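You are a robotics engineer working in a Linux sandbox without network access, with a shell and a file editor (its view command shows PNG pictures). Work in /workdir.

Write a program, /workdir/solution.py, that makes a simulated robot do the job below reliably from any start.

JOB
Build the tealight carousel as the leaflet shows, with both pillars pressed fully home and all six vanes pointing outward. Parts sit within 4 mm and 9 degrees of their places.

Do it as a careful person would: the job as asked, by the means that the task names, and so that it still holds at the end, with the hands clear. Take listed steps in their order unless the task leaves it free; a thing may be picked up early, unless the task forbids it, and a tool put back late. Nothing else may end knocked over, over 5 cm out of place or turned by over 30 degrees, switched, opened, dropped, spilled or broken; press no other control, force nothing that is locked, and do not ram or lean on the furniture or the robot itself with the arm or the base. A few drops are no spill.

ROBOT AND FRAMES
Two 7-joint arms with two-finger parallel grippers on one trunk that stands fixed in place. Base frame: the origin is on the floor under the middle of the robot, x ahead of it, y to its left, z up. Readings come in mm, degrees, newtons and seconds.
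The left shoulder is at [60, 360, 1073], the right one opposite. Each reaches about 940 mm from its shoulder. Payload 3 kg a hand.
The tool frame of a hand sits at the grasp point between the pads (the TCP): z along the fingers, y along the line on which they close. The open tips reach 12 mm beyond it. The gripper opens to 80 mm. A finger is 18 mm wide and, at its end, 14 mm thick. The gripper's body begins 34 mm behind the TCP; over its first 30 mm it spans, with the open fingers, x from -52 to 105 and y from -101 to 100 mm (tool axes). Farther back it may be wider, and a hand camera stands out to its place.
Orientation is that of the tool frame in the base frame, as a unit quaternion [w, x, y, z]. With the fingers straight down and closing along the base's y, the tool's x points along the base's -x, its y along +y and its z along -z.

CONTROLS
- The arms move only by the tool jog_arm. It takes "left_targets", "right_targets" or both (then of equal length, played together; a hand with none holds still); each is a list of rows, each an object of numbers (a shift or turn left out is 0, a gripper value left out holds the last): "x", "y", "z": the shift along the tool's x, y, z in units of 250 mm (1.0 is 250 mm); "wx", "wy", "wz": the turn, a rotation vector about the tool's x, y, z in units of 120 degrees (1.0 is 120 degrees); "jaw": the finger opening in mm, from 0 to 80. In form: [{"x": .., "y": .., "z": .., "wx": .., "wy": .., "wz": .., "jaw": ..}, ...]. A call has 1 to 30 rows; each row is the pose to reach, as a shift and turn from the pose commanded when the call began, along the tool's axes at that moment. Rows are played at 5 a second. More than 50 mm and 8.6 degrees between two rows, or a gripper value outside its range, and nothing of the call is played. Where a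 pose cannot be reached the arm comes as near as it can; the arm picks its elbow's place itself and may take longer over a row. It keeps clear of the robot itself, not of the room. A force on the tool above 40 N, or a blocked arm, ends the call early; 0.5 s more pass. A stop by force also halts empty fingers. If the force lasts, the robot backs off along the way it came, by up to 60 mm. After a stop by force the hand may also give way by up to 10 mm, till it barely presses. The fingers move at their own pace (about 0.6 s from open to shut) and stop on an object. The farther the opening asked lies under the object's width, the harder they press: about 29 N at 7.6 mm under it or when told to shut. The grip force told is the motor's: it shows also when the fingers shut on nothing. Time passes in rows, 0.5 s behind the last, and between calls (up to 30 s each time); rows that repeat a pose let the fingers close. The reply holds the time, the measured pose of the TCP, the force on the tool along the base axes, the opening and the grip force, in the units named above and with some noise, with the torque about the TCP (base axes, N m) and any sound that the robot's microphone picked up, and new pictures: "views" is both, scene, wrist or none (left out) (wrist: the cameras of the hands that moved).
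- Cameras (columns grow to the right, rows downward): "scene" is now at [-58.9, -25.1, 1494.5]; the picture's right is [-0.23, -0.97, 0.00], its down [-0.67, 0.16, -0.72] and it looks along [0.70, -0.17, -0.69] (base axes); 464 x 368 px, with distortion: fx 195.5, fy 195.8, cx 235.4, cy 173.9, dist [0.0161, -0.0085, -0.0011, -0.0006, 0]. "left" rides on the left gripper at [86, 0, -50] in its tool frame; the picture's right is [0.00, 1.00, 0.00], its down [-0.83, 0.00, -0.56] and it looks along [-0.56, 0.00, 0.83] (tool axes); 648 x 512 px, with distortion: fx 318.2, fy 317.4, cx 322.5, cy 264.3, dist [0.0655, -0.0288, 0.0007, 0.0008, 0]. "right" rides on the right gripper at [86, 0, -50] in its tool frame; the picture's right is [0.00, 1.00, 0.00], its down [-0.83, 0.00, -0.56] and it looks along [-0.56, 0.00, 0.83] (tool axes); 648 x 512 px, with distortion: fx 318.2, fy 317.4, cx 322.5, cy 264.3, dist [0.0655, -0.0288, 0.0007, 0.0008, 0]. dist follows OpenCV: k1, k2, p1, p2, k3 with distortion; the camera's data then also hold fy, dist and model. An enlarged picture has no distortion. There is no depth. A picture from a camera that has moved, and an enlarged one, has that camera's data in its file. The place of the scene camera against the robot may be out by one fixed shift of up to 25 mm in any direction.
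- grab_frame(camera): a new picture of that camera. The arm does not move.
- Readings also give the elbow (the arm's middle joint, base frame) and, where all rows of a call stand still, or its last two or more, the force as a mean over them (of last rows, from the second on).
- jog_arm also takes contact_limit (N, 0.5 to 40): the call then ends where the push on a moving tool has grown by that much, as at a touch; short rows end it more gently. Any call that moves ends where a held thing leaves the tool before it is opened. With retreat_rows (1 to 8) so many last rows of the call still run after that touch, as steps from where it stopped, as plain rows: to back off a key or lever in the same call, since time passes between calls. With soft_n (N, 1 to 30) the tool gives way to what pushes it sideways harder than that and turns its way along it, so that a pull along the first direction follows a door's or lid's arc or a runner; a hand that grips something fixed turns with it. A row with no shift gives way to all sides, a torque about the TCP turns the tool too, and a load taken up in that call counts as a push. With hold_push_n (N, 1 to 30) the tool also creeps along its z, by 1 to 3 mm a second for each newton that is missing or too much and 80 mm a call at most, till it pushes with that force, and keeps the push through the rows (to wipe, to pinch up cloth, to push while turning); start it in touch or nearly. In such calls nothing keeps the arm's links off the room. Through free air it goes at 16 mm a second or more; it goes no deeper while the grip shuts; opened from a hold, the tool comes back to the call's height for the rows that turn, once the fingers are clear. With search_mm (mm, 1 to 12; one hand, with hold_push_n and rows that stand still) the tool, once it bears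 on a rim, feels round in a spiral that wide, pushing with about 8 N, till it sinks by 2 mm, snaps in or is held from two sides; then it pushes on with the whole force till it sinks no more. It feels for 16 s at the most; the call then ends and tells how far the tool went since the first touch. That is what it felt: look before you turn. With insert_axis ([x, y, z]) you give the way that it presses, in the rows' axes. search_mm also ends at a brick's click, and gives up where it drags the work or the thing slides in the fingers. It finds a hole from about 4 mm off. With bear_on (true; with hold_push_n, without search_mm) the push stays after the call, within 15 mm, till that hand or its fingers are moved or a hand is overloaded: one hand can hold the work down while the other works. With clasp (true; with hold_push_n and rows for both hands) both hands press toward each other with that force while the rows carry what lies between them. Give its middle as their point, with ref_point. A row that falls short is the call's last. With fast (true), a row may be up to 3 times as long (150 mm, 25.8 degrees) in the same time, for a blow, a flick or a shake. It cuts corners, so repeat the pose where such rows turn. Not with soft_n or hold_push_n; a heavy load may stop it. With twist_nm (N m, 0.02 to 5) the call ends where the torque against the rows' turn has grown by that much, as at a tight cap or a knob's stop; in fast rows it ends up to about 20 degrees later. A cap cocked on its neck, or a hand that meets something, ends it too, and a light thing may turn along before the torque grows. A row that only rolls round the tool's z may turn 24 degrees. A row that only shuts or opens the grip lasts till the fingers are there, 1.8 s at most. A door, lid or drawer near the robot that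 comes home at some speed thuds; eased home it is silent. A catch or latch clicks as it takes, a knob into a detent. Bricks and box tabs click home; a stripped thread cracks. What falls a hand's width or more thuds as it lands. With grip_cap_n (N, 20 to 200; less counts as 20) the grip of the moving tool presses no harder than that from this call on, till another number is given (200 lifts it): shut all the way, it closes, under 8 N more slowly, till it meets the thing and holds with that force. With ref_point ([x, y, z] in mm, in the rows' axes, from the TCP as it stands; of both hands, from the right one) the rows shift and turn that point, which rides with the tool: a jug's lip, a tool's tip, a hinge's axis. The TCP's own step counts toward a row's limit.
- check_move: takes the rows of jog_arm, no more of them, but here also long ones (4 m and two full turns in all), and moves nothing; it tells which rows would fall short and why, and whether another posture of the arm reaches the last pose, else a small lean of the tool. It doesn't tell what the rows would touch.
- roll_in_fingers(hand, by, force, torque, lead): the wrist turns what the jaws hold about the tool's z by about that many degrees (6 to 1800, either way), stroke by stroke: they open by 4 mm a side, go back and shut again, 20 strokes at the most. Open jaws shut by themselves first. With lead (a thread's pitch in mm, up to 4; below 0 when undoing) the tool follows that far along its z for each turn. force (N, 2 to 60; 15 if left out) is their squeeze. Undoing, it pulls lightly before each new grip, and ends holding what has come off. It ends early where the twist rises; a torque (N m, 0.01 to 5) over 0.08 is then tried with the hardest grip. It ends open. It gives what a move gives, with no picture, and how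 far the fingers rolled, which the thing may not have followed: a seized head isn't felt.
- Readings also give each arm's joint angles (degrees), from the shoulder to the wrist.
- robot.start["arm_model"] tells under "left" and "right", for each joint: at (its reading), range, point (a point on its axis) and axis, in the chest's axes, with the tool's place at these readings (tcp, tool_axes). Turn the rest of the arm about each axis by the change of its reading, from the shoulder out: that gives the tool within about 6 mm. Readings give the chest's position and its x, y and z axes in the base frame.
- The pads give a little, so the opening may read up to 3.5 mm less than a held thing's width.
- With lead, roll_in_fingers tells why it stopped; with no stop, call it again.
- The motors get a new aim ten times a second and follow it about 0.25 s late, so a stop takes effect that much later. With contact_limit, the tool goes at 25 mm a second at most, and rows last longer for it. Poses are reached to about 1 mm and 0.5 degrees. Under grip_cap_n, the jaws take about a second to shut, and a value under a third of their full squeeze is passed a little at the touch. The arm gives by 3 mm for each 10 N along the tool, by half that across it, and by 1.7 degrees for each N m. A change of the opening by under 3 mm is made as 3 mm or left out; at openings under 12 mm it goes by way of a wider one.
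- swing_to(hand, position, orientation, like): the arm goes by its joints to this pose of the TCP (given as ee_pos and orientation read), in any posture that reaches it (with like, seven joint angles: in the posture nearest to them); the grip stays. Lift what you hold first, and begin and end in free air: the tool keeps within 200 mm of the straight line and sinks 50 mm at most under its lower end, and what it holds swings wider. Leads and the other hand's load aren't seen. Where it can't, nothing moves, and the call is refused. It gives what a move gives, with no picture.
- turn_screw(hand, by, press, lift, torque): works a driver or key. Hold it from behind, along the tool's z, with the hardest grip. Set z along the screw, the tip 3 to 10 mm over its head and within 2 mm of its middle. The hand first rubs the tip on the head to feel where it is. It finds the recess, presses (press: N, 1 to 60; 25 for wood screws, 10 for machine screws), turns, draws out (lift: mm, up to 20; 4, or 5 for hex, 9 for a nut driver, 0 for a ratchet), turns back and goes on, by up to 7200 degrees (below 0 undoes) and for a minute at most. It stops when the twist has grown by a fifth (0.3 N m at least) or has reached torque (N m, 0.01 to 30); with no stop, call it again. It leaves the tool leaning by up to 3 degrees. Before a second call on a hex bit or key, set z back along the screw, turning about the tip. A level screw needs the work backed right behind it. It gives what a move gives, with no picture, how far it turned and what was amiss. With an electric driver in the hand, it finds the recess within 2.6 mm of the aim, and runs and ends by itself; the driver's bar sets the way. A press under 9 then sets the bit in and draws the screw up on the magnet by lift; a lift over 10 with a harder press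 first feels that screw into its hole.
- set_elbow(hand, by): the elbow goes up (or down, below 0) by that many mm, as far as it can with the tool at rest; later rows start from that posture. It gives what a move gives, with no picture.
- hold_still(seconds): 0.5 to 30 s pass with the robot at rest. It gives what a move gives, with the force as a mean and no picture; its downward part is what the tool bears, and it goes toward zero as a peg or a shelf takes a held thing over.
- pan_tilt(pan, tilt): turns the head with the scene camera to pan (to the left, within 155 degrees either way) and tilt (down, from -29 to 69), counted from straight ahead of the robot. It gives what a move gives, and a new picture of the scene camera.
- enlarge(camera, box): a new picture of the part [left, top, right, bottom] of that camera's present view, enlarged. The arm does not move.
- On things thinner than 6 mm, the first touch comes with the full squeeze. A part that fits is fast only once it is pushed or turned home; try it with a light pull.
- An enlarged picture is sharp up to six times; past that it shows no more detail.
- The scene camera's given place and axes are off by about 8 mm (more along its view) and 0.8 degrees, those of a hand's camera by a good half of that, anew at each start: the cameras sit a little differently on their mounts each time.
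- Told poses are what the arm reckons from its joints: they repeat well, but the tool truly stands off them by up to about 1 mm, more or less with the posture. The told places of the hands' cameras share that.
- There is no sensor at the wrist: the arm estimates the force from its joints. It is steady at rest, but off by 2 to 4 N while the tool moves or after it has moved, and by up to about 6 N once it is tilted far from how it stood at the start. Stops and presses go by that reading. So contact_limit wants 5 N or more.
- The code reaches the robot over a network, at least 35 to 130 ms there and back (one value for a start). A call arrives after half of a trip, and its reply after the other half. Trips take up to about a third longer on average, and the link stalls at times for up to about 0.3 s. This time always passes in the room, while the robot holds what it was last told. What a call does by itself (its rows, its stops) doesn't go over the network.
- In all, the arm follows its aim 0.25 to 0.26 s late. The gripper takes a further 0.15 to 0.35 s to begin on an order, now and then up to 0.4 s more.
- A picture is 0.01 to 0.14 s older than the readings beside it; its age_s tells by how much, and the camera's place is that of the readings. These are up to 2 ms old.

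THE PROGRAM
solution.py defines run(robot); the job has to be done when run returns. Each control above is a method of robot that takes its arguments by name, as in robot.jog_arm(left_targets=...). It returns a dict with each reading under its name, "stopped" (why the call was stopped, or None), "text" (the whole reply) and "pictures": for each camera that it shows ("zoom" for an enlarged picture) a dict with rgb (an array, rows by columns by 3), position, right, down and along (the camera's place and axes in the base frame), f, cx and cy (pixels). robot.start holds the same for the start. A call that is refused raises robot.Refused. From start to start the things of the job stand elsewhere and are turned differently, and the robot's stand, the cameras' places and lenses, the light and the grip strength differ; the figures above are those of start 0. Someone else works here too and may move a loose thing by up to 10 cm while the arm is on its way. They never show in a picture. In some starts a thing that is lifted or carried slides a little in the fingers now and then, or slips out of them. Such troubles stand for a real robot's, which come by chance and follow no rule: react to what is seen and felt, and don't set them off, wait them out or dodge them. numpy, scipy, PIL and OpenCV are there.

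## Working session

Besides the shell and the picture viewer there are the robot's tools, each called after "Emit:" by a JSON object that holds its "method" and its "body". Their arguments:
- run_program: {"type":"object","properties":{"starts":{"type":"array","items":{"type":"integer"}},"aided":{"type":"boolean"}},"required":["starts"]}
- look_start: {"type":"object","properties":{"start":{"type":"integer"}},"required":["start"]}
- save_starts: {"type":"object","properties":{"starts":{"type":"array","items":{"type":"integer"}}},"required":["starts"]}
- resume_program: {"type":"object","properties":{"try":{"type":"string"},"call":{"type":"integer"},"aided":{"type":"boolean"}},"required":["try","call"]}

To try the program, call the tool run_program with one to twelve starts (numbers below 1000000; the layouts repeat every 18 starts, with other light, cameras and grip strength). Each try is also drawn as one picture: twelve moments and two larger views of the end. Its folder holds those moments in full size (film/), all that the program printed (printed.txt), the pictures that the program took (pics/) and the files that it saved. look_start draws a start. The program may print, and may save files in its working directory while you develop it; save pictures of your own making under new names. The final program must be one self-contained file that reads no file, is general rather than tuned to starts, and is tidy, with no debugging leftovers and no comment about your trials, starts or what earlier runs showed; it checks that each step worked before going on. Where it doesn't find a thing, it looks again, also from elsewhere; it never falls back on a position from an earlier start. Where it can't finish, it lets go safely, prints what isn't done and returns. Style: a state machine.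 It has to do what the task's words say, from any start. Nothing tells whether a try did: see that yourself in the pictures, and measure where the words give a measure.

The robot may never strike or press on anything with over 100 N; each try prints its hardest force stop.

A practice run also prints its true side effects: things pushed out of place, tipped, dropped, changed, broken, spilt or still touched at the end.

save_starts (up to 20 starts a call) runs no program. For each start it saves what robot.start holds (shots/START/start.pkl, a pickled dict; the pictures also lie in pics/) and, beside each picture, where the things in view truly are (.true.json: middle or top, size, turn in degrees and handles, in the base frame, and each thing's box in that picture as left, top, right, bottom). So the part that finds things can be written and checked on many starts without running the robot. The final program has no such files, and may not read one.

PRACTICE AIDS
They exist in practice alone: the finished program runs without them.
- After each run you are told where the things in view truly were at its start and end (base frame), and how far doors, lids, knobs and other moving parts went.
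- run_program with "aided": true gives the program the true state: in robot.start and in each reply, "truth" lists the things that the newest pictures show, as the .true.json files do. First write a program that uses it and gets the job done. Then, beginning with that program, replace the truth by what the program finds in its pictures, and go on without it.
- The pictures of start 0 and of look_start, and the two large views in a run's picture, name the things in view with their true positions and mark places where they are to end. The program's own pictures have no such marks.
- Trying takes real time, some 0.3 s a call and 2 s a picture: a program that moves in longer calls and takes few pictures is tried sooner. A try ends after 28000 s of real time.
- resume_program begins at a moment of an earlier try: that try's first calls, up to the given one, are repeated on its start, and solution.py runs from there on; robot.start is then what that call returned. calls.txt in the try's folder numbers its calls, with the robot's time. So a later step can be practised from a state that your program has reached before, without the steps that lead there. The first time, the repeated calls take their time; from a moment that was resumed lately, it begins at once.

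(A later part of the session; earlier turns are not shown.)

View /workdir/pics/m.png

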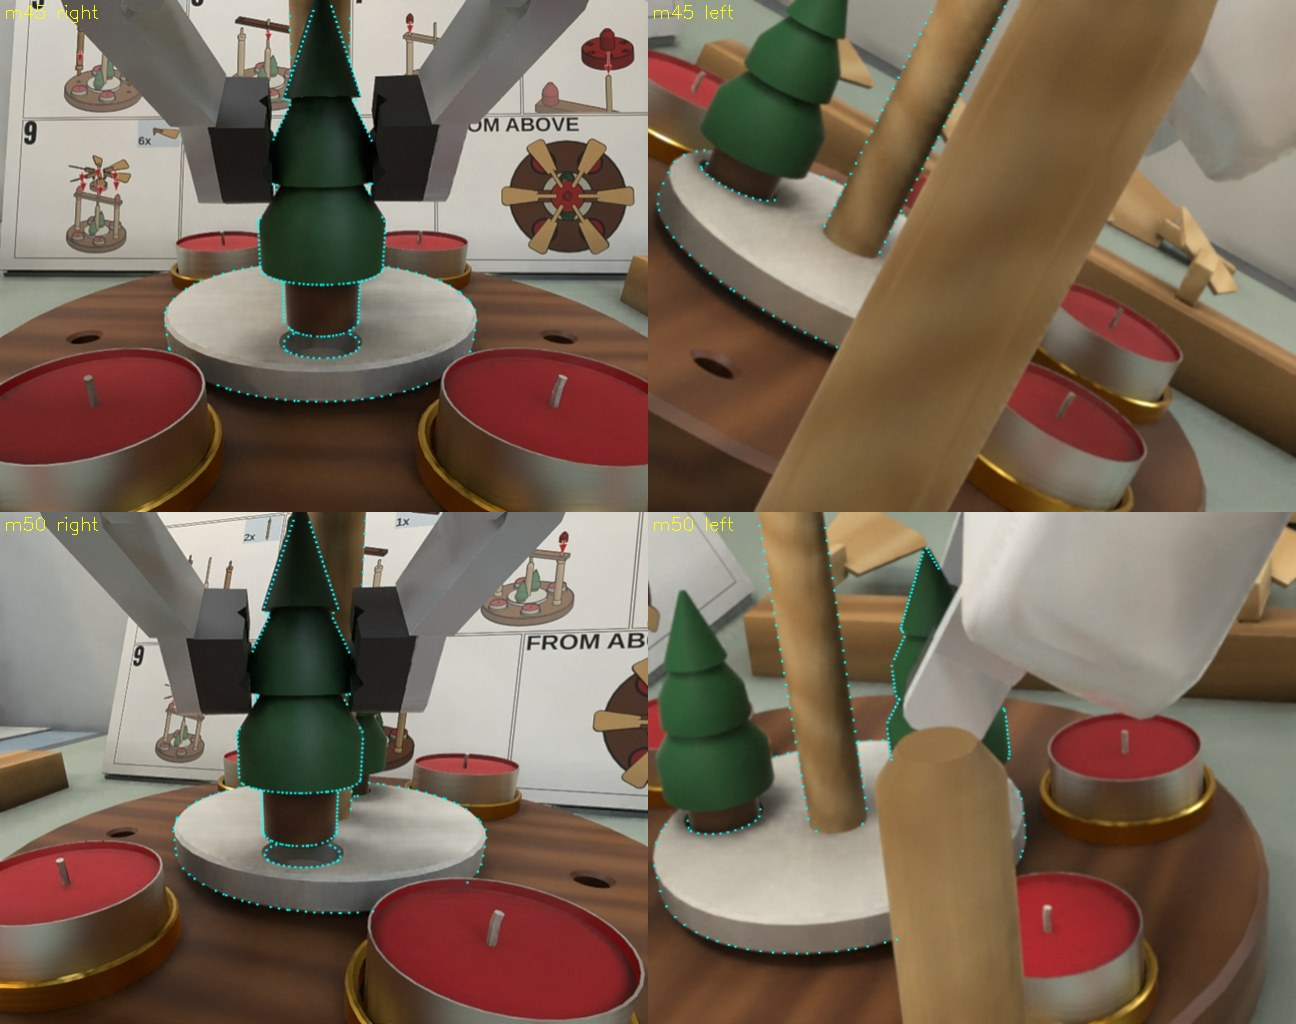

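```bash
cd /workdir; ls; wc -l src/*; cat src/a_geometry.py src/b_parts.py
```

```text
build.py
dev
pics
runs
shots
solution.py
src
start0
surv
tab.py
   214 src/a_geometry.py
   236 src/b_parts.py
   215 src/c_vision.py
   159 src/d_search.py
    99 src/e_arm.py
   289 src/f_cell.py
   431 src/g_planner.py
   263 src/h_stock.py
   360 src/i_machine.py
  2266 total
"""Builds the tealight carousel of the leaflet with a two-armed robot.

Every part has a model made of convex lumps. The models are found in the pictures of the hand cameras by their
colour and then fitted to their edges. A planner picks, for the part as it lies, a grasp that also serves at its
place, with a hand-over or a stop on the table where no single grasp does. Before each insertion both cameras
measure the held part against its seat; the insertion itself is guarded by force, and its result is looked at.

Lengths are in mm, angles in degrees, forces in newtons. Poses are 4 x 4 matrices in the robot's base frame, and most
functions also take stacks of them.
"""
import functools
import itertools
from collections import namedtuple

import cv2
import numpy as np
from scipy import ndimage
from scipy.sparse import csgraph
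from scipy.spatial import ConvexHull, cKDTree
from scipy.spatial.transform import Rotation

# ---------------------------------------------------------------------------------------------------------------------
# Geometry
# ---------------------------------------------------------------------------------------------------------------------

X, Y, Z = np.eye(3)
HERE = np.eye(4)
RANDOM = np.random.default_rng(0)
inverse = np.linalg.inv


def length(vectors):
    return np.linalg.norm(vectors, axis=-1)


def unit(vectors):
    return vectors / np.maximum(length(vectors), 1e-9)[..., None]


def shift(offsets):
    offsets = np.asarray(offsets, float)
    poses = np.tile(HERE, offsets.shape[:-1] + (1, 1))
    poses[..., :3, 3] = offsets
    return poses


def turn(rotvecs):
    rotvecs = np.asarray(rotvecs, float)
    poses = np.tile(HERE, rotvecs.shape[:-1] + (1, 1))
    matrices = Rotation.from_rotvec(rotvecs.reshape(-1, 3), degrees=True).as_matrix()
    poses[..., :3, :3] = matrices.reshape(rotvecs.shape[:-1] + (3, 3))
    return poses


def about(axis, degrees):
    return turn(np.multiply.outer(degrees, axis))


def frame(x, y, z, origin=(0, 0, 0)):
    pose = shift(origin)
    pose[:3, :3] = Rotation.from_matrix(np.column_stack([x, y, z])).as_matrix()
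    return pose


def levelled(up):
    """The shortest turn that brings this direction to the vertical."""
    return turn(unit(np.cross(up, Z) + 1e-6 * X) * angle(np.asarray(up, float), Z)[..., None])


def rotvec(poses):
    matrices = poses[..., :3, :3]
    return Rotation.from_matrix(matrices.reshape(-1, 3, 3)).as_rotvec(degrees=True).reshape(matrices.shape[:-1])


def origin(poses):
    return poses[..., :3, 3]


def heading(poses):
    return np.degrees(np.arctan2(poses[..., 1, 0], poses[..., 0, 0]))


def angle(a, b):
    return np.degrees(np.arccos(np.clip((unit(a) * unit(b)).sum(-1), -1, 1)))


def carry(poses, points):
    """The points, given in the frame of each pose, in the frame that the poses are given in."""
    return np.atleast_2d(points) @ poses[..., :3, :3].swapaxes(-1, -2) + poses[..., None, :3, 3]


def nudged(poses, steps):
    """The poses shifted by steps[:3] and turned by steps[3:] about their own origins, along the outer axes."""
    moved = turn(steps[..., 3:]) @ poses
    moved[..., :3, 3] = origin(poses) + steps[..., :3]
    return moved


def step_between(start, goal):
    """The step that nudges the start onto the goal."""
    return np.concatenate([origin(goal) - origin(start), rotvec(goal @ inverse(start))], axis=-1)


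def circle(radius, z, centre=(0, 0), corners=32):
    a = np.linspace(0, 2 * np.pi, corners, endpoint=False)
    return np.column_stack([centre[0] + radius * np.cos(a), centre[1] + radius * np.sin(a), np.full(corners, z)])


class Solids(namedtuple("Solids", "poses halves roundings")):
    """Boxes whose edges along z may be rounded, up to a cylinder. The poses may stand for many placings of them."""

    def at(self, poses):
        return self._replace(poses=poses[..., None, :, :] @ self.poses)


def joined(groups):
    placings = np.broadcast_shapes(*(group.poses.shape[:-3] for group in groups))
    poses = [np.broadcast_to(group.poses, placings + group.poses.shape[-3:]) for group in groups]
    return Solids(np.concatenate(poses, -3), *(np.concatenate([group[k] for group in groups]) for k in (1, 2)))


def nearest_inside(points, halves, roundings):
    """The point of a solid that is nearest to each point, in the solid's own frame."""
    core = halves - roundings[..., None] * (1, 1, 0)
    clipped = np.clip(points, -core, core)
    rest = (points - clipped) * (1, 1, 0)
    return clipped + rest * np.minimum(1, roundings / (length(rest) + 1e-9))[..., None]


def separation(a, b):
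    """The gap between each solid of a and its partner in b, or a little less; below 0 where they overlap."""
    axes = a.poses[:, :3, :3].swapaxes(1, 2) @ b.poses[:, :3, :3]
    far = centre = np.einsum("ki,kij->kj", origin(b.poses) - origin(a.poses), a.poses[:, :3, :3])
    for _ in range(3):
        near = nearest_inside(far, a.halves, a.roundings)
        far = nearest_inside(np.einsum("ki,kij->kj", near - centre, axes), b.halves, b.roundings)
        far = centre + np.einsum("kij,kj->ki", axes, far)
    faces = np.concatenate([np.broadcast_to(np.eye(3), axes.shape), axes.swapaxes(1, 2)], 1)
    edges = np.cross(faces[:, :3, None], faces[:, None, 3:]).reshape(-1, 9, 3)
    ways = unit(np.concatenate([faces, edges, (far - near)[:, None]], 1) + 1e-6)
    gaps = np.abs(ways @ centre[..., None])[..., 0]
    for solids, own in ((a, np.abs(ways)), (b, np.abs(ways @ axes))):
        rounded_off = own[..., 0] + own[..., 1] - np.hypot(own[..., 0], own[..., 1])
        gaps -= (own @ solids.halves[..., None])[..., 0] - solids.roundings[:, None] * rounded_off
    return gaps.max(1)


def clearances(movers, others, cap=15.0):
    """For each placing of the movers, their gap to each of the other solids, up to the cap."""
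    count = len(movers.poses)
    gaps = np.full((count, len(others.halves)), cap)
    poses = np.broadcast_to(others.poses, (count,) + others.poses.shape[-3:])
    pairs = [np.zeros((3, 0), int)]
    centres, reaches = np.ascontiguousarray(origin(movers.poses)), np.square(length(movers.halves) + cap)
    for k, half in enumerate(others.halves):
        outside = np.maximum(np.abs((centres - origin(poses[:, k, None])) @ poses[:, k, :3, :3]) - half, 0)
        placing, mover = np.nonzero(np.einsum("pmi,pmi->pm", outside, outside) < reaches)
        pairs.append([placing, mover, np.full(len(mover), k)])
    pairs = np.hstack(pairs)
    for start in range(0, pairs.shape[1], 4000):
        placing, mover, k = pairs[:, start:start + 4000]
        a = Solids(movers.poses[placing, mover], movers.halves[mover], movers.roundings[mover])
        np.minimum.at(gaps, (placing, k), separation(a, Solids(poses[placing, k], others.halves[k], others.roundings[k])))
    return gaps


class Lump:
    """A convex piece of one colour: the hull of some points, which are given in the frame of the pose."""

    def __init__(self, points, colour=None, pose=HERE, rounding=0.0):
        low, high = points.min(0), points.max(0)
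        half = (high - low) / 2
        self.solids = Solids(pose @ shift([low + half]), half[None], np.array([min(rounding, *half[:2])]))
        self.colour = colour
        hull = ConvexHull(carry(pose, points))
        self.corners = hull.points[hull.vertices]
        self.triangles = hull.points[hull.simplices]
        self.planes = np.unique(hull.equations.round(5), axis=0)
        self.centre, self.radius = origin(self.solids.poses[0]), length(half)
        normals = hull.equations[:, :3]
        face, k = np.nonzero(hull.neighbors > np.arange(len(normals))[:, None])
        other = hull.neighbors[face, k]
        bent = (normals[face] * normals[other]).sum(1) < 0.99999
        face, k, other = face[bent], k[bent], other[bent]
        self.edges = np.stack([self.triangles[face, (k + 1) % 3], self.triangles[face, (k + 2) % 3]], axis=1)
        self.edge_normals = np.stack([normals[face], normals[other]], axis=1)

    def skin(self, spacing):
        """Points on the surface, about that far apart."""
        points = [self.corners]
        for triangle in self.triangles:
            n = int(length(triangle - np.roll(triangle, 1, 0)).max() / spacing) + 1
            i, j = np.triu_indices(n + 1)
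            points.append(np.column_stack([i, j - i, n - j]) @ triangle / n)
        points = np.concatenate(points)
        return points[np.unique(np.floor(points / spacing), axis=0, return_index=True)[1]]

    def crossing(self, eye, points):
        """Where the rays from the eye through the points enter and leave the lump: 0 at the eye, 1 at the point."""
        slope = (points - eye) @ self.planes[:, :3].T
        slope[np.abs(slope) < 1e-9] = 1e-9
        t = -(self.planes[:, :3] @ eye + self.planes[:, 3]) / slope
        return np.where(slope < 0, t, 0).max(1), np.where(slope > 0, t, np.inf).min(1)


def box(xs, ys, zs, colour=None, pose=HERE, rounding=0.0, bevel=0.0):
    corners = np.array(list(itertools.product(xs, ys, zs)), float)
    inward = bevel * np.sign(corners.mean(0) - corners)
    return Lump(np.concatenate([corners + inward * (1 - axis) for axis in (X, Y, Z)]), colour, pose, rounding)


def lathe(profile, colour=None, centre=(0, 0), corners=32, pose=HERE):
    """A turned piece; the profile lists (radius, height)."""
    return Lump(np.concatenate([circle(r, z, centre, corners) for r, z in profile]), colour, pose, np.inf)
# ---------------------------------------------------------------------------------------------------------------------
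# Models of the parts, of the bench and of the hands
# ---------------------------------------------------------------------------------------------------------------------


class Mark:
    """A closed outline on a face of a lump: the mouth of a chamfered hole, or a patch of colour."""

    def __init__(self, loop, colour, chamfer=0.0, up=1):
        self.colour, self.corners, self.centre = colour, loop, loop.mean(0)
        edges = np.stack([loop, np.roll(loop, -1, 0)], axis=1)
        normal = np.tile(up * Z, (len(loop), 1))
        self.edges, self.must_face, self.must_not_face = edges, normal, -normal
        if chamfer:
            inward = unit(self.centre - edges.mean(1))
            width = length(self.centre - edges.mean(1)).mean()
            mouth = self.centre + (edges - self.centre) * (1 + chamfer / width)
            self.edges = np.concatenate([edges - chamfer * up * Z, mouth])
            self.must_face = np.concatenate([inward + normal, normal])
            self.must_not_face = np.concatenate([-normal, inward + normal])


def hole(radius, z, centre=(0, 0), chamfer=1.0, up=1):
    return Mark(circle(radius, z, centre, 24), "shade", chamfer, up)


def square_hole(side, pose, chamfer=1.0):
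    corners = np.array([(1, 1, 0), (-1, 1, 0), (-1, -1, 0), (1, -1, 0)]) * side / 2
    return Mark(carry(pose, corners), "shade", chamfer)


class Shape:
    """A kind of thing. It is the same after a turn about its z by 360 / symmetry degrees; 0 stands for round.

    usual and fallen list which of its directions may point up while it lies on a level top; racked lists the poses
    that it may have in the racks.
    """

    def __init__(self, name, lumps, marks=(), symmetry=1, usual=(Z,), fallen=(), racked=()):
        self.name, self.lumps, self.marks, self.symmetry, self.racked = name, lumps, marks, symmetry, racked
        self.pieces = [lump for lump in lumps if lump.colour] + list(marks)
        self.colours = np.array([piece.colour for piece in self.pieces])
        self.corners = np.concatenate([lump.corners for lump in lumps])
        self.centre = (self.corners.min(0) + self.corners.max(0)) / 2
        self.radius = length(self.corners - self.centre).max()
        self.solids = joined([lump.solids for lump in lumps])
        self.usual = [self.grounded(levelled(up)) for up in usual]
        self.fallen = [self.grounded(levelled(up)) for up in fallen]

    def grounded(self, poses):
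        return shift(np.multiply.outer(-carry(poses, self.corners)[..., 2].min(-1), Z)) @ poses

    def dots(self):
        """Points spread over the coloured surfaces, by colour."""
        found = {}
        for piece in self.pieces:
            if isinstance(piece, Lump):
                points = piece.skin(self.radius / 14)
                points = points - 0.5 * unit(points - piece.centre)
            else:
                points = piece.centre + np.concatenate([(piece.corners - piece.centre) * k for k in (0.95, 0.5)])
            if piece.colour not in ("shade", "metal"):
                found.setdefault(piece.colour, []).append(points)
        found = {colour: RANDOM.permutation(np.concatenate(points)) for colour, points in found.items()}
        weights = {colour: len(points) ** 0.5 for colour, points in found.items()}
        return {colour: found[colour][:int(64 * w / sum(weights.values()))] for colour, w in weights.items()}


class Body:
    """A thing at a pose. Once built in it knows its seat; while it is held, grip is the tool's pose in its frame."""

    def __init__(self, shape, pose):
        self.shape, self.pose, self.seat, self.grip = shape, pose, None, None

    @property
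    def pivot(self):
        """The frame in which it is apt to shift and turn."""
        return shift(origin(self.pose)) if self.grip is None else self.pose @ self.grip

    @property
    def riders(self):
        """The parts that are built directly on it."""
        return [seat.part for seat in self.seat.children if seat.part] if self.seat else []

    def move_to(self, pose, but=()):
        """Moves it together with what is built on it."""
        for rider in self.riders:
            if rider not in but:
                rider.move_to(pose @ inverse(self.pose) @ rider.pose, but)
        self.pose = pose

    @property
    def may_be_brushed(self):
        return self.seat is None and self.shape in (TEALIGHT, BEAM, HUB, VANE)

    @property
    def centre(self):
        return carry(self.pose, self.shape.centre)[0]

    @property
    def solids(self):
        return self.shape.solids.at(self.pose)


def tipped(*degrees):
    return [about(Y, a)[:3, 2] for a in degrees]


RACK_TOP = 23.8
BASE_TOP, RING_HEIGHT = 24.3, 5.5
RINGS = [(x, y) for x in (-40.0, 40.0) for y in (-61.0, 61.0)]
PILLAR_X = 72.0
BASE = Shape(
    "base",
    [lathe([(98, 1), (99.7, 3.8), (99.7, BASE_TOP - 2), (97.4, BASE_TOP)], "walnut", corners=48)]
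    + [lathe([(21.7, BASE_TOP), (21.7, BASE_TOP + RING_HEIGHT)], "brass", ring) for ring in RINGS],
    [hole(3, BASE_TOP, (0, 0), 1.5)] + [hole(4.05, BASE_TOP, (x, 0), 1.5) for x in (-PILLAR_X, PILLAR_X)],
    symmetry=2)

CUP_TOP = 14.5
TEALIGHT = Shape(
    "tealight",
    [lathe([(19, 0), (19, CUP_TOP)], "metal"), lathe([(0.7, CUP_TOP), (0.7, 16)], corners=8)],
    [Mark(circle(18.6, CUP_TOP), "red")],
    symmetry=0, fallen=tipped(180, 90))

DISC_TOP, TREE_X, SPINDLE_TOP = 32.5, 30.0, 210.0
TURNTABLE = Shape(
    "turntable",
    [lathe([(43, DISC_TOP - 9), (44, DISC_TOP - 8), (44, DISC_TOP - 1), (43, DISC_TOP)], "white", corners=48),
     lathe([(7, DISC_TOP), (7, 117.7), (3.6, 127)], "wood"),
     lathe([(2.8, 127), (2.8, SPINDLE_TOP - 2.3), (1.5, SPINDLE_TOP)], "brass", corners=16),
     lathe([(1.5, 0), (2.8, 2), (2.8, DISC_TOP - 9)], "brass", corners=16)],
    [hole(9, DISC_TOP, (x, 0), 0.8) for x in (-TREE_X, TREE_X)],
    symmetry=2, usual=tipped(0, 29.3), fallen=tipped(103))

TREE = Shape(
    "tree",
    [lathe([(13.4, 13.3), (13.4, 23), (8.4, 31)], "green"),
     lathe([(10.5, 31), (10.5, 37.3), (5.6, 46)], "green"),
     lathe([(7.4, 46), (0.3, 63.3)], "green"),
     lathe([(7.8, 0), (8.6, 0.8), (8.6, 13.3)], "walnut")],
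    symmetry=0, fallen=tipped(101, 68))

PILLAR_HEIGHT = 128.0
PILLAR = Shape(
    "pillar",
    [lathe([(6.9, 11), (8, 18), (8, 110), (7, 117)], "wood"),
     lathe([(9.5, 0), (9.5, 7.8), (7.7, 11)], "wood"),
     lathe([(7.4, 117), (9.5, 120.3), (9.5, PILLAR_HEIGHT)], "wood"),
     lathe([(3, PILLAR_HEIGHT), (3, 149), (1.7, 150.3)], "wood", corners=16),
     lathe([(2.6, -17.8), (4, -16.4), (4, 0)], "wood", corners=16)],
    symmetry=0, usual=(), fallen=tipped(90), racked=[shift((x, 0, RACK_TOP)) for x in range(-105, 106, 15)])

BEAM_TOP = 10.0
BEAM = Shape(
    "beam",
    [box((-86, 86), (-11, 11), (0, BEAM_TOP), "walnut", bevel=0.9)],
    [hole(3.3, z, (x, 0), 1.8, up) for x in (-PILLAR_X, 0, PILLAR_X) for z, up in ((BEAM_TOP, 1), (0, -1))],
    symmetry=2, fallen=[Y])

FINIAL = Shape("finial", [lathe([(9, 0), (9, 12.9), (8, 18), (3, 26)], "red")], symmetry=0, fallen=tipped(95))

HUB_TOP = 16.0
VANE_SEATS = about(Z, np.arange(0, 360, 60.0)) @ shift((22, 0, HUB_TOP))
HUB = Shape(
    "hub",
    [lathe([(28, 0), (29, 1), (29, HUB_TOP - 1), (28, HUB_TOP)], "red", corners=48),
     lathe([(8, HUB_TOP), (8, 34), (4, 40)], "red")],
    [square_hole(5.2, seat) for seat in VANE_SEATS],
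    symmetry=6, fallen=tipped(135))

BLADE = shift((0, 0, 6.25)) @ about(X, 28.0)
BLADE_EDGE = [(30.5, 10.3), (82.5, 18.6), (87.2, 16.5), (89.7, 12.2)]
VANE = Shape(
    "vane",
    [Lump(np.array([(x, s * y, z) for x, y in BLADE_EDGE for s in (-1, 1) for z in (-0.9, 0.9)]), "wood", BLADE),
     box((-3.7, 31.7), (-3.4, 3.4), (0, 12.6), "wood"),
     box((-2.35, 2.35), (-2.35, 2.35), (-13, 0), "wood")],
    usual=[(0.14, -0.99, 0.1), (-0.19, -0.46, 0.87), (-0.12, 0.47, -0.88)],
    fallen=[(0, 0.73, -0.69), (0, -0.88, 0.47)],
    racked=[shift((x, -385, RACK_TOP)) @ about(Z, yaw) @ about(Y, 3.5)
            for x in range(-175, 86, 13) for yaw in (-90.0, 90.0)])

# What stands fixed on the bench and around it, counted from the middle of the pillar rack's underside.
RACKS = Shape("racks", [
    box((-124.6, 124.6), (-17.6, 17.6), (0, RACK_TOP), "wood"),
    box((-194, 104), (-396.3, -373.7), (0, RACK_TOP), "wood"),
    box((-120.2, 105.2), (163.1, 206.9), (0, 33), "wood")])
BENCH = Shape("bench", [box((-250, 500), (-622, 1200), (-40, 0))])
LEAFLET = shift((143, 0, 0)) @ about(Y, 30.0)
SURROUNDINGS = Shape("surroundings", [
    box((-900, 500), (-700, -622), (-700, 900)),
    box((-1200, -405), (-700, -562), (335, 420)),
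    box((330, 500), (-700, 1200), (0, 900)),
    box((0, 40), (-432, -10), (0, 330), pose=LEAFLET),
    box((0, 40), (189, 620), (0, 400), pose=LEAFLET),
    *(lathe([(radius, 33), (radius, top)], centre=(x, 185), corners=12)
      for x, radius, top in ((-100, 8, 58), (-42, 13, 81), (16, 12, 89), (77, 16.5, 127))),
    box((-85, 125), (255, 1200), (0, 110)),
    box((-205, -115), (250, 1200), (0, 35))])

PAD_TIP = 12.0
PALM = [box((-20, 20), (-101, 101), (-105, -34)),
        box((-53, -20), (-16, 16), (-78, -44)),
        lathe([(44, -270), (44, -105)], corners=16),
        box((-25, 25), (-92, 60), (-150, -105))]
CAMERA_MOUNT = [box((73, 107), (-14, 14), (-78, -45)),
                box((-35, 35), (-8, 8), (-7, 7), pose=shift((50, 0, -82)) @ about(Y, -24.0))]


def finger(side, opening):
    pose = about(Z, 90.0 - 90 * side) @ shift((0, opening / 2, 0))
    return [box((-9.2, 9.2), (-PAD_TIP, 5.5), (0, 14), pose=pose @ about(X, -90.0), rounding=4.5),
            box((-10, 10), (-4, 4), (-11, 11), pose=pose @ shift((0, 16, -14)) @ about(X, 30.0)),
            box((-10.5, 10.5), (9, 26), (-34, -22), pose=pose)]


@functools.cache
def hand_shape(opening, camera=True):
    return Shape("hand", finger(1, opening) + finger(-1, opening) + PALM + CAMERA_MOUNT * camera)


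def hand_solids(tools, openings):
    """The solids of a hand at each tool pose. The first is one pad, the fourth the other."""
    shut = hand_shape(0).solids
    sides = np.array([1, 1, 1, -1, -1, -1] + [0] * len(PALM + CAMERA_MOUNT))
    spread = shift(np.multiply.outer(openings, sides)[..., None] * Y / 2)
    return shut._replace(poses=tools[..., None, :, :] @ spread @ shut.poses)


PAD_EDGE = [(9.2, -5), (9.2, 5.6), (8.1, 10.1), (5.6, PAD_TIP)]
OPEN_PADS = Shape("pads", [
    Lump(np.array([(s * x, y, z) for x, z in PAD_EDGE for s in (-1, 1) for y in (40, 48.9)]), "black", about(Z, side))
    for side in (0.0, 180.0)])
```

```bash
cd /workdir; cat src/c_vision.py src/d_search.py
```

```text
# ---------------------------------------------------------------------------------------------------------------------
# Vision: fitting the models to the edges in pictures
# ---------------------------------------------------------------------------------------------------------------------

CONTRAST = np.array([[1 / 3, 1, 0], [1 / 3, -1, 1], [1 / 3, 0, -1]], np.float32) * np.float32([1, 2, 2])


KINDRED = {"wood": "warm", "walnut": "warm", "brass": "warm", "white": "grey", "metal": "grey"}


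def ramp(values, low, high):
    return np.clip((values - low) / (high - low), 0, 1)


def chroma(rgb):
    return -np.diff(np.log(rgb + 3), axis=-1)


def colour_shares(rgb, cast):
    """How much each pixel is of each colour, from 0 to 1. The cast is the chroma that the camera gives to the mat."""
    a, b = np.moveaxis(chroma(rgb) - cast, -1, 0)
    red, green = ramp(a - 1.2 * np.maximum(b, 0), 0.3, 0.5), ramp(-a, 0.18, 0.34)
    warm = ramp(a + b, 0.2, 0.36) * (1 - red) * (1 - green)
    walnut = warm * ramp(a - b, 0.04, 0.13)
    grey = 1 - np.maximum(np.maximum(red, green), warm)
    return {"red": red, "green": green, "warm": warm, "walnut": walnut, "wood": warm - walnut, "grey": grey,
            "brass": warm * ramp(b, 0.35, 0.55), "white": grey * ramp(a, 0.01, 0.05), "metal": 0 * grey}


class View:
    """A picture without distortion, with the pose of its camera and the hands as they stood when it was taken."""

    def __init__(self, picture, pose, hand, cast, blockers=()):
        self.rgb = picture["rgb"].astype(np.float32)
        self.focal, self.middle = picture["f"], np.array([picture["cx"], picture["cy"]])
        self.size = np.array(self.rgb.shape[1::-1])
        self.pose, self.hand, self.cast, self.blockers = pose, hand, cast, list(blockers)
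        self.pads = None

    def shares(self):
        """The picture's colours, with white and black told from the mat by their brightness."""
        rgb = cv2.GaussianBlur(self.rgb, (0, 0), 1.0 if self.focal > 600 else 0.6)
        shares, light = colour_shares(rgb, self.cast), rgb.mean(2)
        mat = np.median(light[shares["grey"] >= np.percentile(shares["grey"], 80)])
        return dict(shares, white=shares["white"] * (light > 1.12 * mat), black=light < 0.45 * mat, brass=shares["wood"])

    def project(self, points):
        """Pixels and depths of points of the base frame."""
        local = (points - origin(self.pose)) @ self.pose[:3, :3]
        depth = np.maximum(local[..., 2], 1.0)
        return local[..., :2] / depth[..., None] * self.focal + self.middle, depth

    def shows(self, pixels, border=0):
        return ((pixels >= border) & (pixels <= self.size - 1 - border)).all(-1)


def sample(image, pixels):
    """The image's values at an N x M x 2 array of pixels."""
    return cv2.remap(image, pixels.astype(np.float32), None, cv2.INTER_LINEAR, borderMode=cv2.BORDER_REPLICATE)


def lumps_on_rays(eye, points, bodies):
    """Yields body, lump and where each ray enters and leaves it, for the lumps that come near any of the rays."""
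    rays = unit(points - eye)
    for body in bodies:
        if length(np.cross(rays, body.centre - eye)).min() < body.shape.radius:
            back = inverse(body.pose)
            local_eye, local_points = carry(back, eye)[0], carry(back, points)
            local_rays = rays @ body.pose[:3, :3]
            for lump in body.shape.lumps:
                near = length(np.cross(local_rays, lump.centre - local_eye)) < lump.radius
                if near.any():
                    enter, leave = np.ones(len(points)), np.zeros(len(points))
                    enter[near], leave[near] = lump.crossing(local_eye, local_points[near])
                    yield body, lump, enter, leave


def outline(body, view, scene, count=240):
    """Points on the body's visible outlines, the outward normals of their planes of sight, and their pieces."""
    eye = carry(inverse(body.pose), origin(view.pose))[0]
    pieces = body.shape.pieces
    edges, owners = [], []
    for i, piece in enumerate(pieces):
        sight = eye - piece.edges[:, 0]
        if isinstance(piece, Mark):
            seen = ((sight * piece.must_face).sum(1) > 0) & ((sight * piece.must_not_face).sum(1) < 0)
            seen &= angle(sight, -piece.must_not_face[0]) < 75
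        else:
            seen = (sight[:, None] * piece.edge_normals).sum(-1).prod(1) < 0
        edges.append(piece.edges[seen])
        owners += [i] * seen.sum()
    edges, owners = np.concatenate(edges), np.array(owners, int)
    span = length(np.cross(unit(edges[:, 0] - eye), unit(edges[:, 1] - eye)))
    span *= np.array([(sum(span[owners == i]) + 1e-6) ** -0.3 for i in range(len(pieces))])[owners]
    at = np.interp((np.arange(count) + 0.5) / count * span.sum(), np.append(0, span.cumsum()), np.arange(len(span) + 1))
    edges, owners = edges[at.astype(int)], owners[at.astype(int)]
    points = edges[:, 0] + (at % 1)[:, None] * (edges[:, 1] - edges[:, 0])
    normals = unit(np.cross(edges[:, 0] - eye, edges[:, 1] - eye))
    inside = np.array([piece.centre for piece in pieces])[owners] - eye
    normals *= -np.sign((normals * inside).sum(1))[:, None]
    colours = body.shape.colours[owners]

    world = carry(body.pose, points)
    keep = view.shows(view.project(world)[0], 6)
    beside = carry(body.pose, points + 0.4 * normals)
    marked = np.array([isinstance(piece, Mark) for piece in pieces])[owners]
    others = [other for other in scene if other is not body] + view.blockers
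    for other, lump, enter, leave in lumps_on_rays(origin(view.pose), beside, [body] + others):
        crossed = (leave > enter) & ~(marked & (lump is body.shape.lumps[0]) & (other is body))
        keep &= ~(crossed & (enter < 0.998)) & ~(crossed & (colours == lump.colour) & (other is body))
    return points[keep], normals[keep], owners[keep]


def edge_candidates(view, points, normals, colours, reach, count=4):
    """For each outline point, the likeliest edges within reach: their planes of sight (camera axes) and scores."""
    pixels, depth = view.project(points)
    across = unit((normals @ view.pose[:3, :3])[:, :2])
    along = across[:, ::-1] * (1, -1)
    wanted = reach * view.focal / np.median(depth)
    pitch = max(1.0, wanted / 24)
    steps = np.arange(-int(wanted / pitch) - 8, int(wanted / pitch) + 9) * pitch
    lines = pixels[:, None] + steps[:, None] * across[:, None]
    rgb = sum(sample(view.rgb, lines + k * pitch * along[:, None]) for k in (-2, -1, 0, 1, 2)) / 5
    tones = rgb @ CONTRAST
    slope = ndimage.gaussian_filter1d(tones, 1.2, axis=1, order=1)
    size = length(slope)
    strength = size / (ndimage.uniform_filter1d(tones[..., 0], 7, axis=1) + 15)
    score = strength / (strength + 0.04) * side_agreement(view, rgb, slope, colours)
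    before, after = np.roll(size, 1, 1), np.roll(size, -1, 1)
    score *= (size >= before) & (size > after) & view.shows(lines, 2)
    score[:, :6] = score[:, -6:] = 0
    offset = steps + pitch * 0.5 * (after - before) / np.maximum(2 * size - before - after, 1e-6)
    best = np.argsort(-score, axis=1)[:, :count]
    score, offset = np.take_along_axis(score, best, 1), np.take_along_axis(offset, best, 1)
    found = pixels[:, None] + np.where(score > 0, offset, 0)[..., None] * across[:, None] - view.middle
    planes = np.dstack([np.repeat(across[:, None], count, 1), -(found * across[:, None]).sum(-1) / view.focal])
    return unit(planes), score


def side_agreement(view, rgb, slope, colours):
    """How well the colours on the two sides of each spot on the lines suit the edge of a piece of its colour."""
    shares = colour_shares(rgb, view.cast)
    agreement = np.ones(rgb.shape[:2])
    for colour in set(colours):
        rows = colours == colour
        if colour in ("shade", "black"):
            agreement[rows] = np.where(slope[rows, :, 0] > 0, 1.0, 0.1)
        else:
            own = ndimage.uniform_filter1d(shares[colour][rows], 3, axis=1)
            kin = ndimage.uniform_filter1d(shares[KINDRED.get(colour, colour)][rows], 3, axis=1)
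            agreement[rows] = (0.15 + 0.85 * np.roll(kin, 3, 1)) * (1 - 0.6 * np.roll(own, -4, 1))
    return agreement


def fit(loose, views, scene, reaches=(3.0, 1.2, 0.6), drift=None, mounts=False):
    """Moves the loose bodies till their outlines lie on the edges in the views.

    loose maps each body to how far it may be off: along and about the axes of its pivot. drift gives, for each hand,
    how far its pictures may have been taken from their told poses. With mounts, one common correction of each hand's
    camera is found as well. Returns for each body the share of its outline that was found, and these corrections.
    """
    bodies = list(loose)
    hands = sorted({view.hand for view in views}) if mounts else []
    drift = drift or {}
    spreads = [loose[body] for body in bodies] + [(6, 6, 6, 0.8, 0.8, 0.8)] * len(hands)
    spreads += [drift.get(view.hand, 0.2) * np.array([1, 1, 1, 0.15, 0.15, 0.15]) for view in views]
    stiffness = 1 / np.square(np.array(spreads, float).ravel())
    x = np.zeros((len(spreads), 6))
    blocks = [[len(bodies) + len(hands) + j] + [len(bodies) + i for i, hand in enumerate(hands) if hand == view.hand]
              for j, view in enumerate(views)]
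    pivots, view_starts = [body.pivot for body in bodies], [view.pose for view in views]
    body_starts = [inverse(body.pivot) @ body.pose for body in bodies]
    for reach in reaches:
        matches = []
        for (i, body), (j, view) in itertools.product(enumerate(bodies), enumerate(views)):
            if body.shape is OPEN_PADS and body is not view.pads:
                continue
            points, normals, owners = outline(body, view, scene)
            if len(points) > 5:
                world, normals = carry(body.pose, points), normals @ body.pose[:3, :3].T
                colours = body.shape.colours[owners]
                matches.append((i, j, points) + edge_candidates(view, world, normals, colours, reach))
        for width in reach * np.array([0.7, 0.5, 0.35, 0.25, 0.25]):
            curvature, pull = np.diag(stiffness), stiffness * x.ravel()
            found, wanted = np.zeros((2, len(bodies)))
            for i, j, points, planes, scores in matches:
                body, view = bodies[i], views[j]
                world = carry(body.pose, points)
                local = (world - origin(view.pose)) @ view.pose[:3, :3]
                pixel = np.median(local[:, 2]) / view.focal
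                errors = (planes * local[:, None]).sum(-1)
                weights = scores / (1 + np.square(errors / max(width, 0.6 * pixel))) ** 2
                rows = np.arange(len(points)), weights.argmax(1)
                error, weight, plane = errors[rows], weights[rows], planes[rows]
                normal = plane @ view.pose[:3, :3].T @ pivots[i][:3, :3]
                lever = carry(inverse(pivots[i]), world) - x[i, :3]
                of_body = np.hstack([normal, np.radians(np.cross(lever, normal))])
                of_view = -np.hstack([plane, np.radians(np.cross(local, plane))])
                jacobian = np.hstack([of_body] + [of_view] * len(blocks[j]))
                index = (6 * np.array([i] + blocks[j])[:, None] + np.arange(6)).ravel()
                weighted = jacobian.T * weight / np.square(0.3 + 1.5 * pixel)
                curvature[np.ix_(index, index)] += weighted @ jacobian
                pull[index] += weighted @ error
                found[i] += ((np.abs(error) < 0.3 + pixel) * np.minimum(scores[rows] / 0.3, 1)).sum()
                wanted[i] += len(points)
            x -= np.linalg.solve(curvature, pull).reshape(-1, 6)
            for i, body in enumerate(bodies):
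                body.move_to(pivots[i] @ nudged(HERE, x[i]) @ body_starts[i], bodies)
            for j, view in enumerate(views):
                view.pose = view_starts[j] @ nudged(HERE, x[blocks[j]].sum(0))
    for view, pose in zip(views, view_starts):
        view.fitted, view.pose = view.pose, pose
    support = dict(zip(bodies, found / np.maximum(wanted, 40)))
    return support, {hand: nudged(HERE, x[len(bodies) + i]) for i, hand in enumerate(hands)}
# ---------------------------------------------------------------------------------------------------------------------
# Vision: finding things by their colour
# ---------------------------------------------------------------------------------------------------------------------

ON_TOP, ANY_WAY = np.array([1, 1, 0, 0, 0, 1.0]), np.ones(6)


def silhouettes(view, bodies, margin, colours=None):
    """The mask of the bodies' pieces in the view (of these colours only, if given), widened by the margin in mm."""
    mask = np.zeros(view.rgb.shape[:2], np.uint8)
    for body in bodies:
        for piece in body.shape.lumps + list(body.shape.marks):
            if colours is None or piece.colour in colours:
                pixels, depth = view.project(carry(body.pose, piece.corners))
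                if depth.min() > 10 and (pixels.max(0) > 0).all() and (pixels.min(0) < view.size).all():
                    hull = cv2.convexHull(pixels.round().astype(np.int32))
                    cv2.fillConvexPoly(mask, hull, 1)
                    cv2.polylines(mask, [hull], True, 1, int(2 * margin * view.focal / depth.mean()) + 1)
    return mask > 0


class Evidence:
    """Where a view shows a shape's colours that the known bodies don't account for."""

    def __init__(self, view, shape, known, margin=2.0):
        self.view, self.maps = view, {}
        hidden = silhouettes(view, view.blockers, 2.0)
        covered = silhouettes(view, [body for body in known if body.shape.pieces], margin) | (view.shares["grey"] < 0.5)
        for colour in shape.dots:
            alike = ("wood", "walnut", "brass") if KINDRED.get(colour) == "warm" else (colour,)
            explained = silhouettes(view, known, margin, alike) & (view.shares[KINDRED.get(colour, colour)] > 0.3)
            own = (view.shares[colour] > 0.45) & ~explained & ~hidden
            floor = np.where(covered, -0.3, -0.3 if colour == "white" else -1.0)
            floor[explained | hidden] = 0
            away = cv2.distanceTransform((~own).astype(np.uint8), cv2.DIST_L2, 3) / view.focal
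            self.maps[colour] = np.dstack([np.minimum(away, 1), floor]).astype(np.float32)

    def rate(self, points, colour, blur):
        """1 for points on the colour, -1 for points more than blur off it, and 0 where the view can't tell."""
        pixels, depth = self.view.project(points)
        away, floor = np.moveaxis(sample(self.maps[colour], pixels), -1, 0)
        shown = self.view.shows(pixels) & (depth > 20)
        value = np.maximum(1 - 2 * away * depth / blur, floor) * shown
        return value, shown * np.where(value == 0, 0.4, 1)


def rating(shape, poses, evidence, blur=2.0):
    """How well the shape at each pose agrees with the colours in the views, from -1 to 1."""
    total, seen, count = 0, 0, 0
    for colour, dots in shape.dots.items():
        points = carry(poses, dots).astype(np.float32)
        count += len(dots)
        for source in evidence:
            value, shown = source.rate(points, colour, blur)
            total, seen = total + value.sum(1), seen + shown.sum(1)
    return total / np.maximum(seen, 0.6 * count * min(3, len(evidence)))


def improved(shape, poses, freedom, evidence, start, floor=-np.inf, keep=40):
    """The best of the poses, with their ratings, after a random descent that begins with steps of the start size."""
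    scale = freedom * ([0.6] * 3 + [36 / shape.radius] * 3)
    for i, size in enumerate(np.geomspace(start, 0.4, 14)):
        scores = rating(shape, poses, evidence, 1.5 * size + 1)
        scores -= 0.05 * np.maximum(floor - carry(poses, shape.corners[::3])[..., 2].min(1), 0)
        best = scores.reshape(6, -1).argmax(0) * keep + np.arange(keep) if i else np.arange(len(poses))
        best = best[np.argsort(-scores[best])][:keep if size > start / 3 else 12]
        leaders, scores, keep = poses[best], scores[best], len(best)
        steps = RANDOM.normal(size=(6 * keep, 6)) * scale * size
        steps[:keep] = 0
        poses = nudged(np.tile(leaders @ shift(shape.centre), (6, 1, 1)), steps) @ shift(-shape.centre)
    return leaders, scores


def onto_colour(shape, poses, evidence, area):
    """The poses shifted sideways so that the shape covers spots of its colour within the area."""
    colour, dots = next(iter(shape.dots.items()))
    anchors = carry(poses, dots)[np.arange(len(poses)), RANDOM.integers(len(dots), size=len(poses))]
    low, high = area
    pitch = max(2.0, np.sqrt(np.prod(high - low) / 16000))
    grid = np.stack(np.meshgrid(np.arange(low[0], high[0], pitch), np.arange(low[1], high[1], pitch)), -1)
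    levels, which = np.unique(np.round(anchors[:, 2] / 8) * 8, return_inverse=True)
    offsets = np.zeros_like(anchors)
    for k, level in enumerate(levels):
        spots = np.dstack([grid, np.full(grid.shape[:2], level)])
        value, shown = np.sum([source.rate(spots, colour, 8.0) for source in evidence], 0)
        odds = np.maximum(value / np.maximum(shown, 0.6 * min(3, len(evidence))), 0).ravel() ** 4 + 1e-12
        rows = which == k
        picked = grid.reshape(-1, 2)[RANDOM.choice(len(odds), rows.sum(), p=odds / odds.sum())]
        offsets[rows, :2] = picked - anchors[rows, :2]
    return shift(offsets) @ poses


def spun(shape, pose, views):
    """The pose turned about the shape's own axis so that its holes lie on the darkest spots."""
    poses = pose @ about(Z, np.arange(-180 / shape.symmetry, 180 / shape.symmetry, 1.5))
    contrast = np.zeros(len(poses))
    for view in views:
        light = np.log(cv2.GaussianBlur(view.rgb.mean(2), (0, 0), 1.0) + 10)
        for mark in shape.marks:
            rim = mark.corners - mark.centre
            inner, outer = (view.project(carry(poses, mark.centre + rim * k))[0] for k in (0.6, 1.6))
            step = np.median(sample(light, outer), 1) - sample(light, inner).mean(1)
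            contrast += np.clip(step, -0.3, 0.6) * view.shows(outer).all(1)
    return poses[contrast.argmax()]


class Find(namedtuple("Find", "pose colour edges doubt")):
    """A pose, how well the colours and the edges agree with it, and how unlikely it was beforehand."""

    @property
    def score(self):
        return self.colour + self.edges - self.doubt


def on_edges(shape, pose, views, evidence, known, slack, doubt=0.0, drift=None):
    body = Body(shape, pose)
    if shape in (BASE, TURNTABLE, HUB):
        fit({body: slack}, views, known, (4.0, 2.0), drift)
        body.pose = spun(shape, body.pose, views)
    support = fit({body: slack}, views, known, (4.0, 2.0, 1.0), drift)[0][body]
    return Find(body.pose, rating(shape, body.pose[None], evidence)[0], support, doubt)


def catch_up(body, slack, views, scene, drift):
    """Moves the body to where it fits clearly better, in case it has slipped farther than a single fit reaches."""
    start, pivot, finds = body.pose, body.pivot, []
    for count, step in enumerate(np.vstack([np.zeros(6), RANDOM.uniform(-4, 4, (40, 6)) * slack])):
        body.pose = pivot @ nudged(HERE, step * (np.array(slack) > 1)) @ inverse(pivot) @ start
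        support = fit({body: np.multiply(slack, 2)}, views, scene, (4.0, 1.5, 0.8), drift)[0][body]
        finds.append((support - 0.06 * (count > 0), body.pose if count else start))
        if count >= 4 and max(find[0] for find in finds) > 0.65:
            break
    body.pose = max(finds, key=lambda find: find[0])[1]


def search(shape, views, known, area, racks, count=900):
    """The likeliest pose of one more thing of this shape: in the racks, or on their table within the area."""
    evidence, top = [Evidence(view, shape, known) for view in views], racks[2, 3]
    rests = [(rest, ON_TOP, 0.0) for rest in shape.usual]
    if shape.fallen:
        poses = np.array(shape.usual + shape.fallen)[RANDOM.integers(len(shape.usual + shape.fallen), size=count)]
        askew = shape.grounded(turn(RANDOM.normal(size=(count, 3)) * 20) @ poses)
        rests += [(rest, ON_TOP, 0.12) for rest in shape.fallen]
        rests += [(shift(np.outer(RANDOM.choice([0, 0, 10, BASE_TOP], count), Z)) @ askew, ANY_WAY, 0.18)]
    spins = about(Z, RANDOM.uniform(-1, 1, count) * (5 if shape is RACKS else 180))
    poses = np.concatenate([shift(top * Z) @ spins @ rest for rest, _, _ in rests])
    groups = np.split(onto_colour(shape, poses, evidence, area), len(rests))
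    if shape.racked:
        groups, rests = groups + [racks @ np.array(shape.racked)], rests + [(None, ON_TOP, 0.0)]
    leaders = []
    for poses, (_, freedom, doubt) in zip(groups, rests):
        poses, scores = improved(shape, poses, freedom, evidence, 8.0, top - 1)
        slack = (3, 3, 1, 1.5, 1.5, 8) if freedom is ON_TOP else (3, 3, 3, 8, 8, 8)
        others = np.flatnonzero(length(origin(poses) - origin(poses[0])) > 10)
        leaders += [(scores[i] - doubt, poses[i], slack, doubt) for i in [0, *others[:1]]]
    leaders.sort(key=lambda leader: -leader[0])
    finds = [on_edges(shape, pose, views, evidence, known, slack, doubt)
             for score, pose, slack, doubt in leaders[:6] if score > leaders[0][0] - 0.3]
    return max(finds, key=lambda find: find.score)
```

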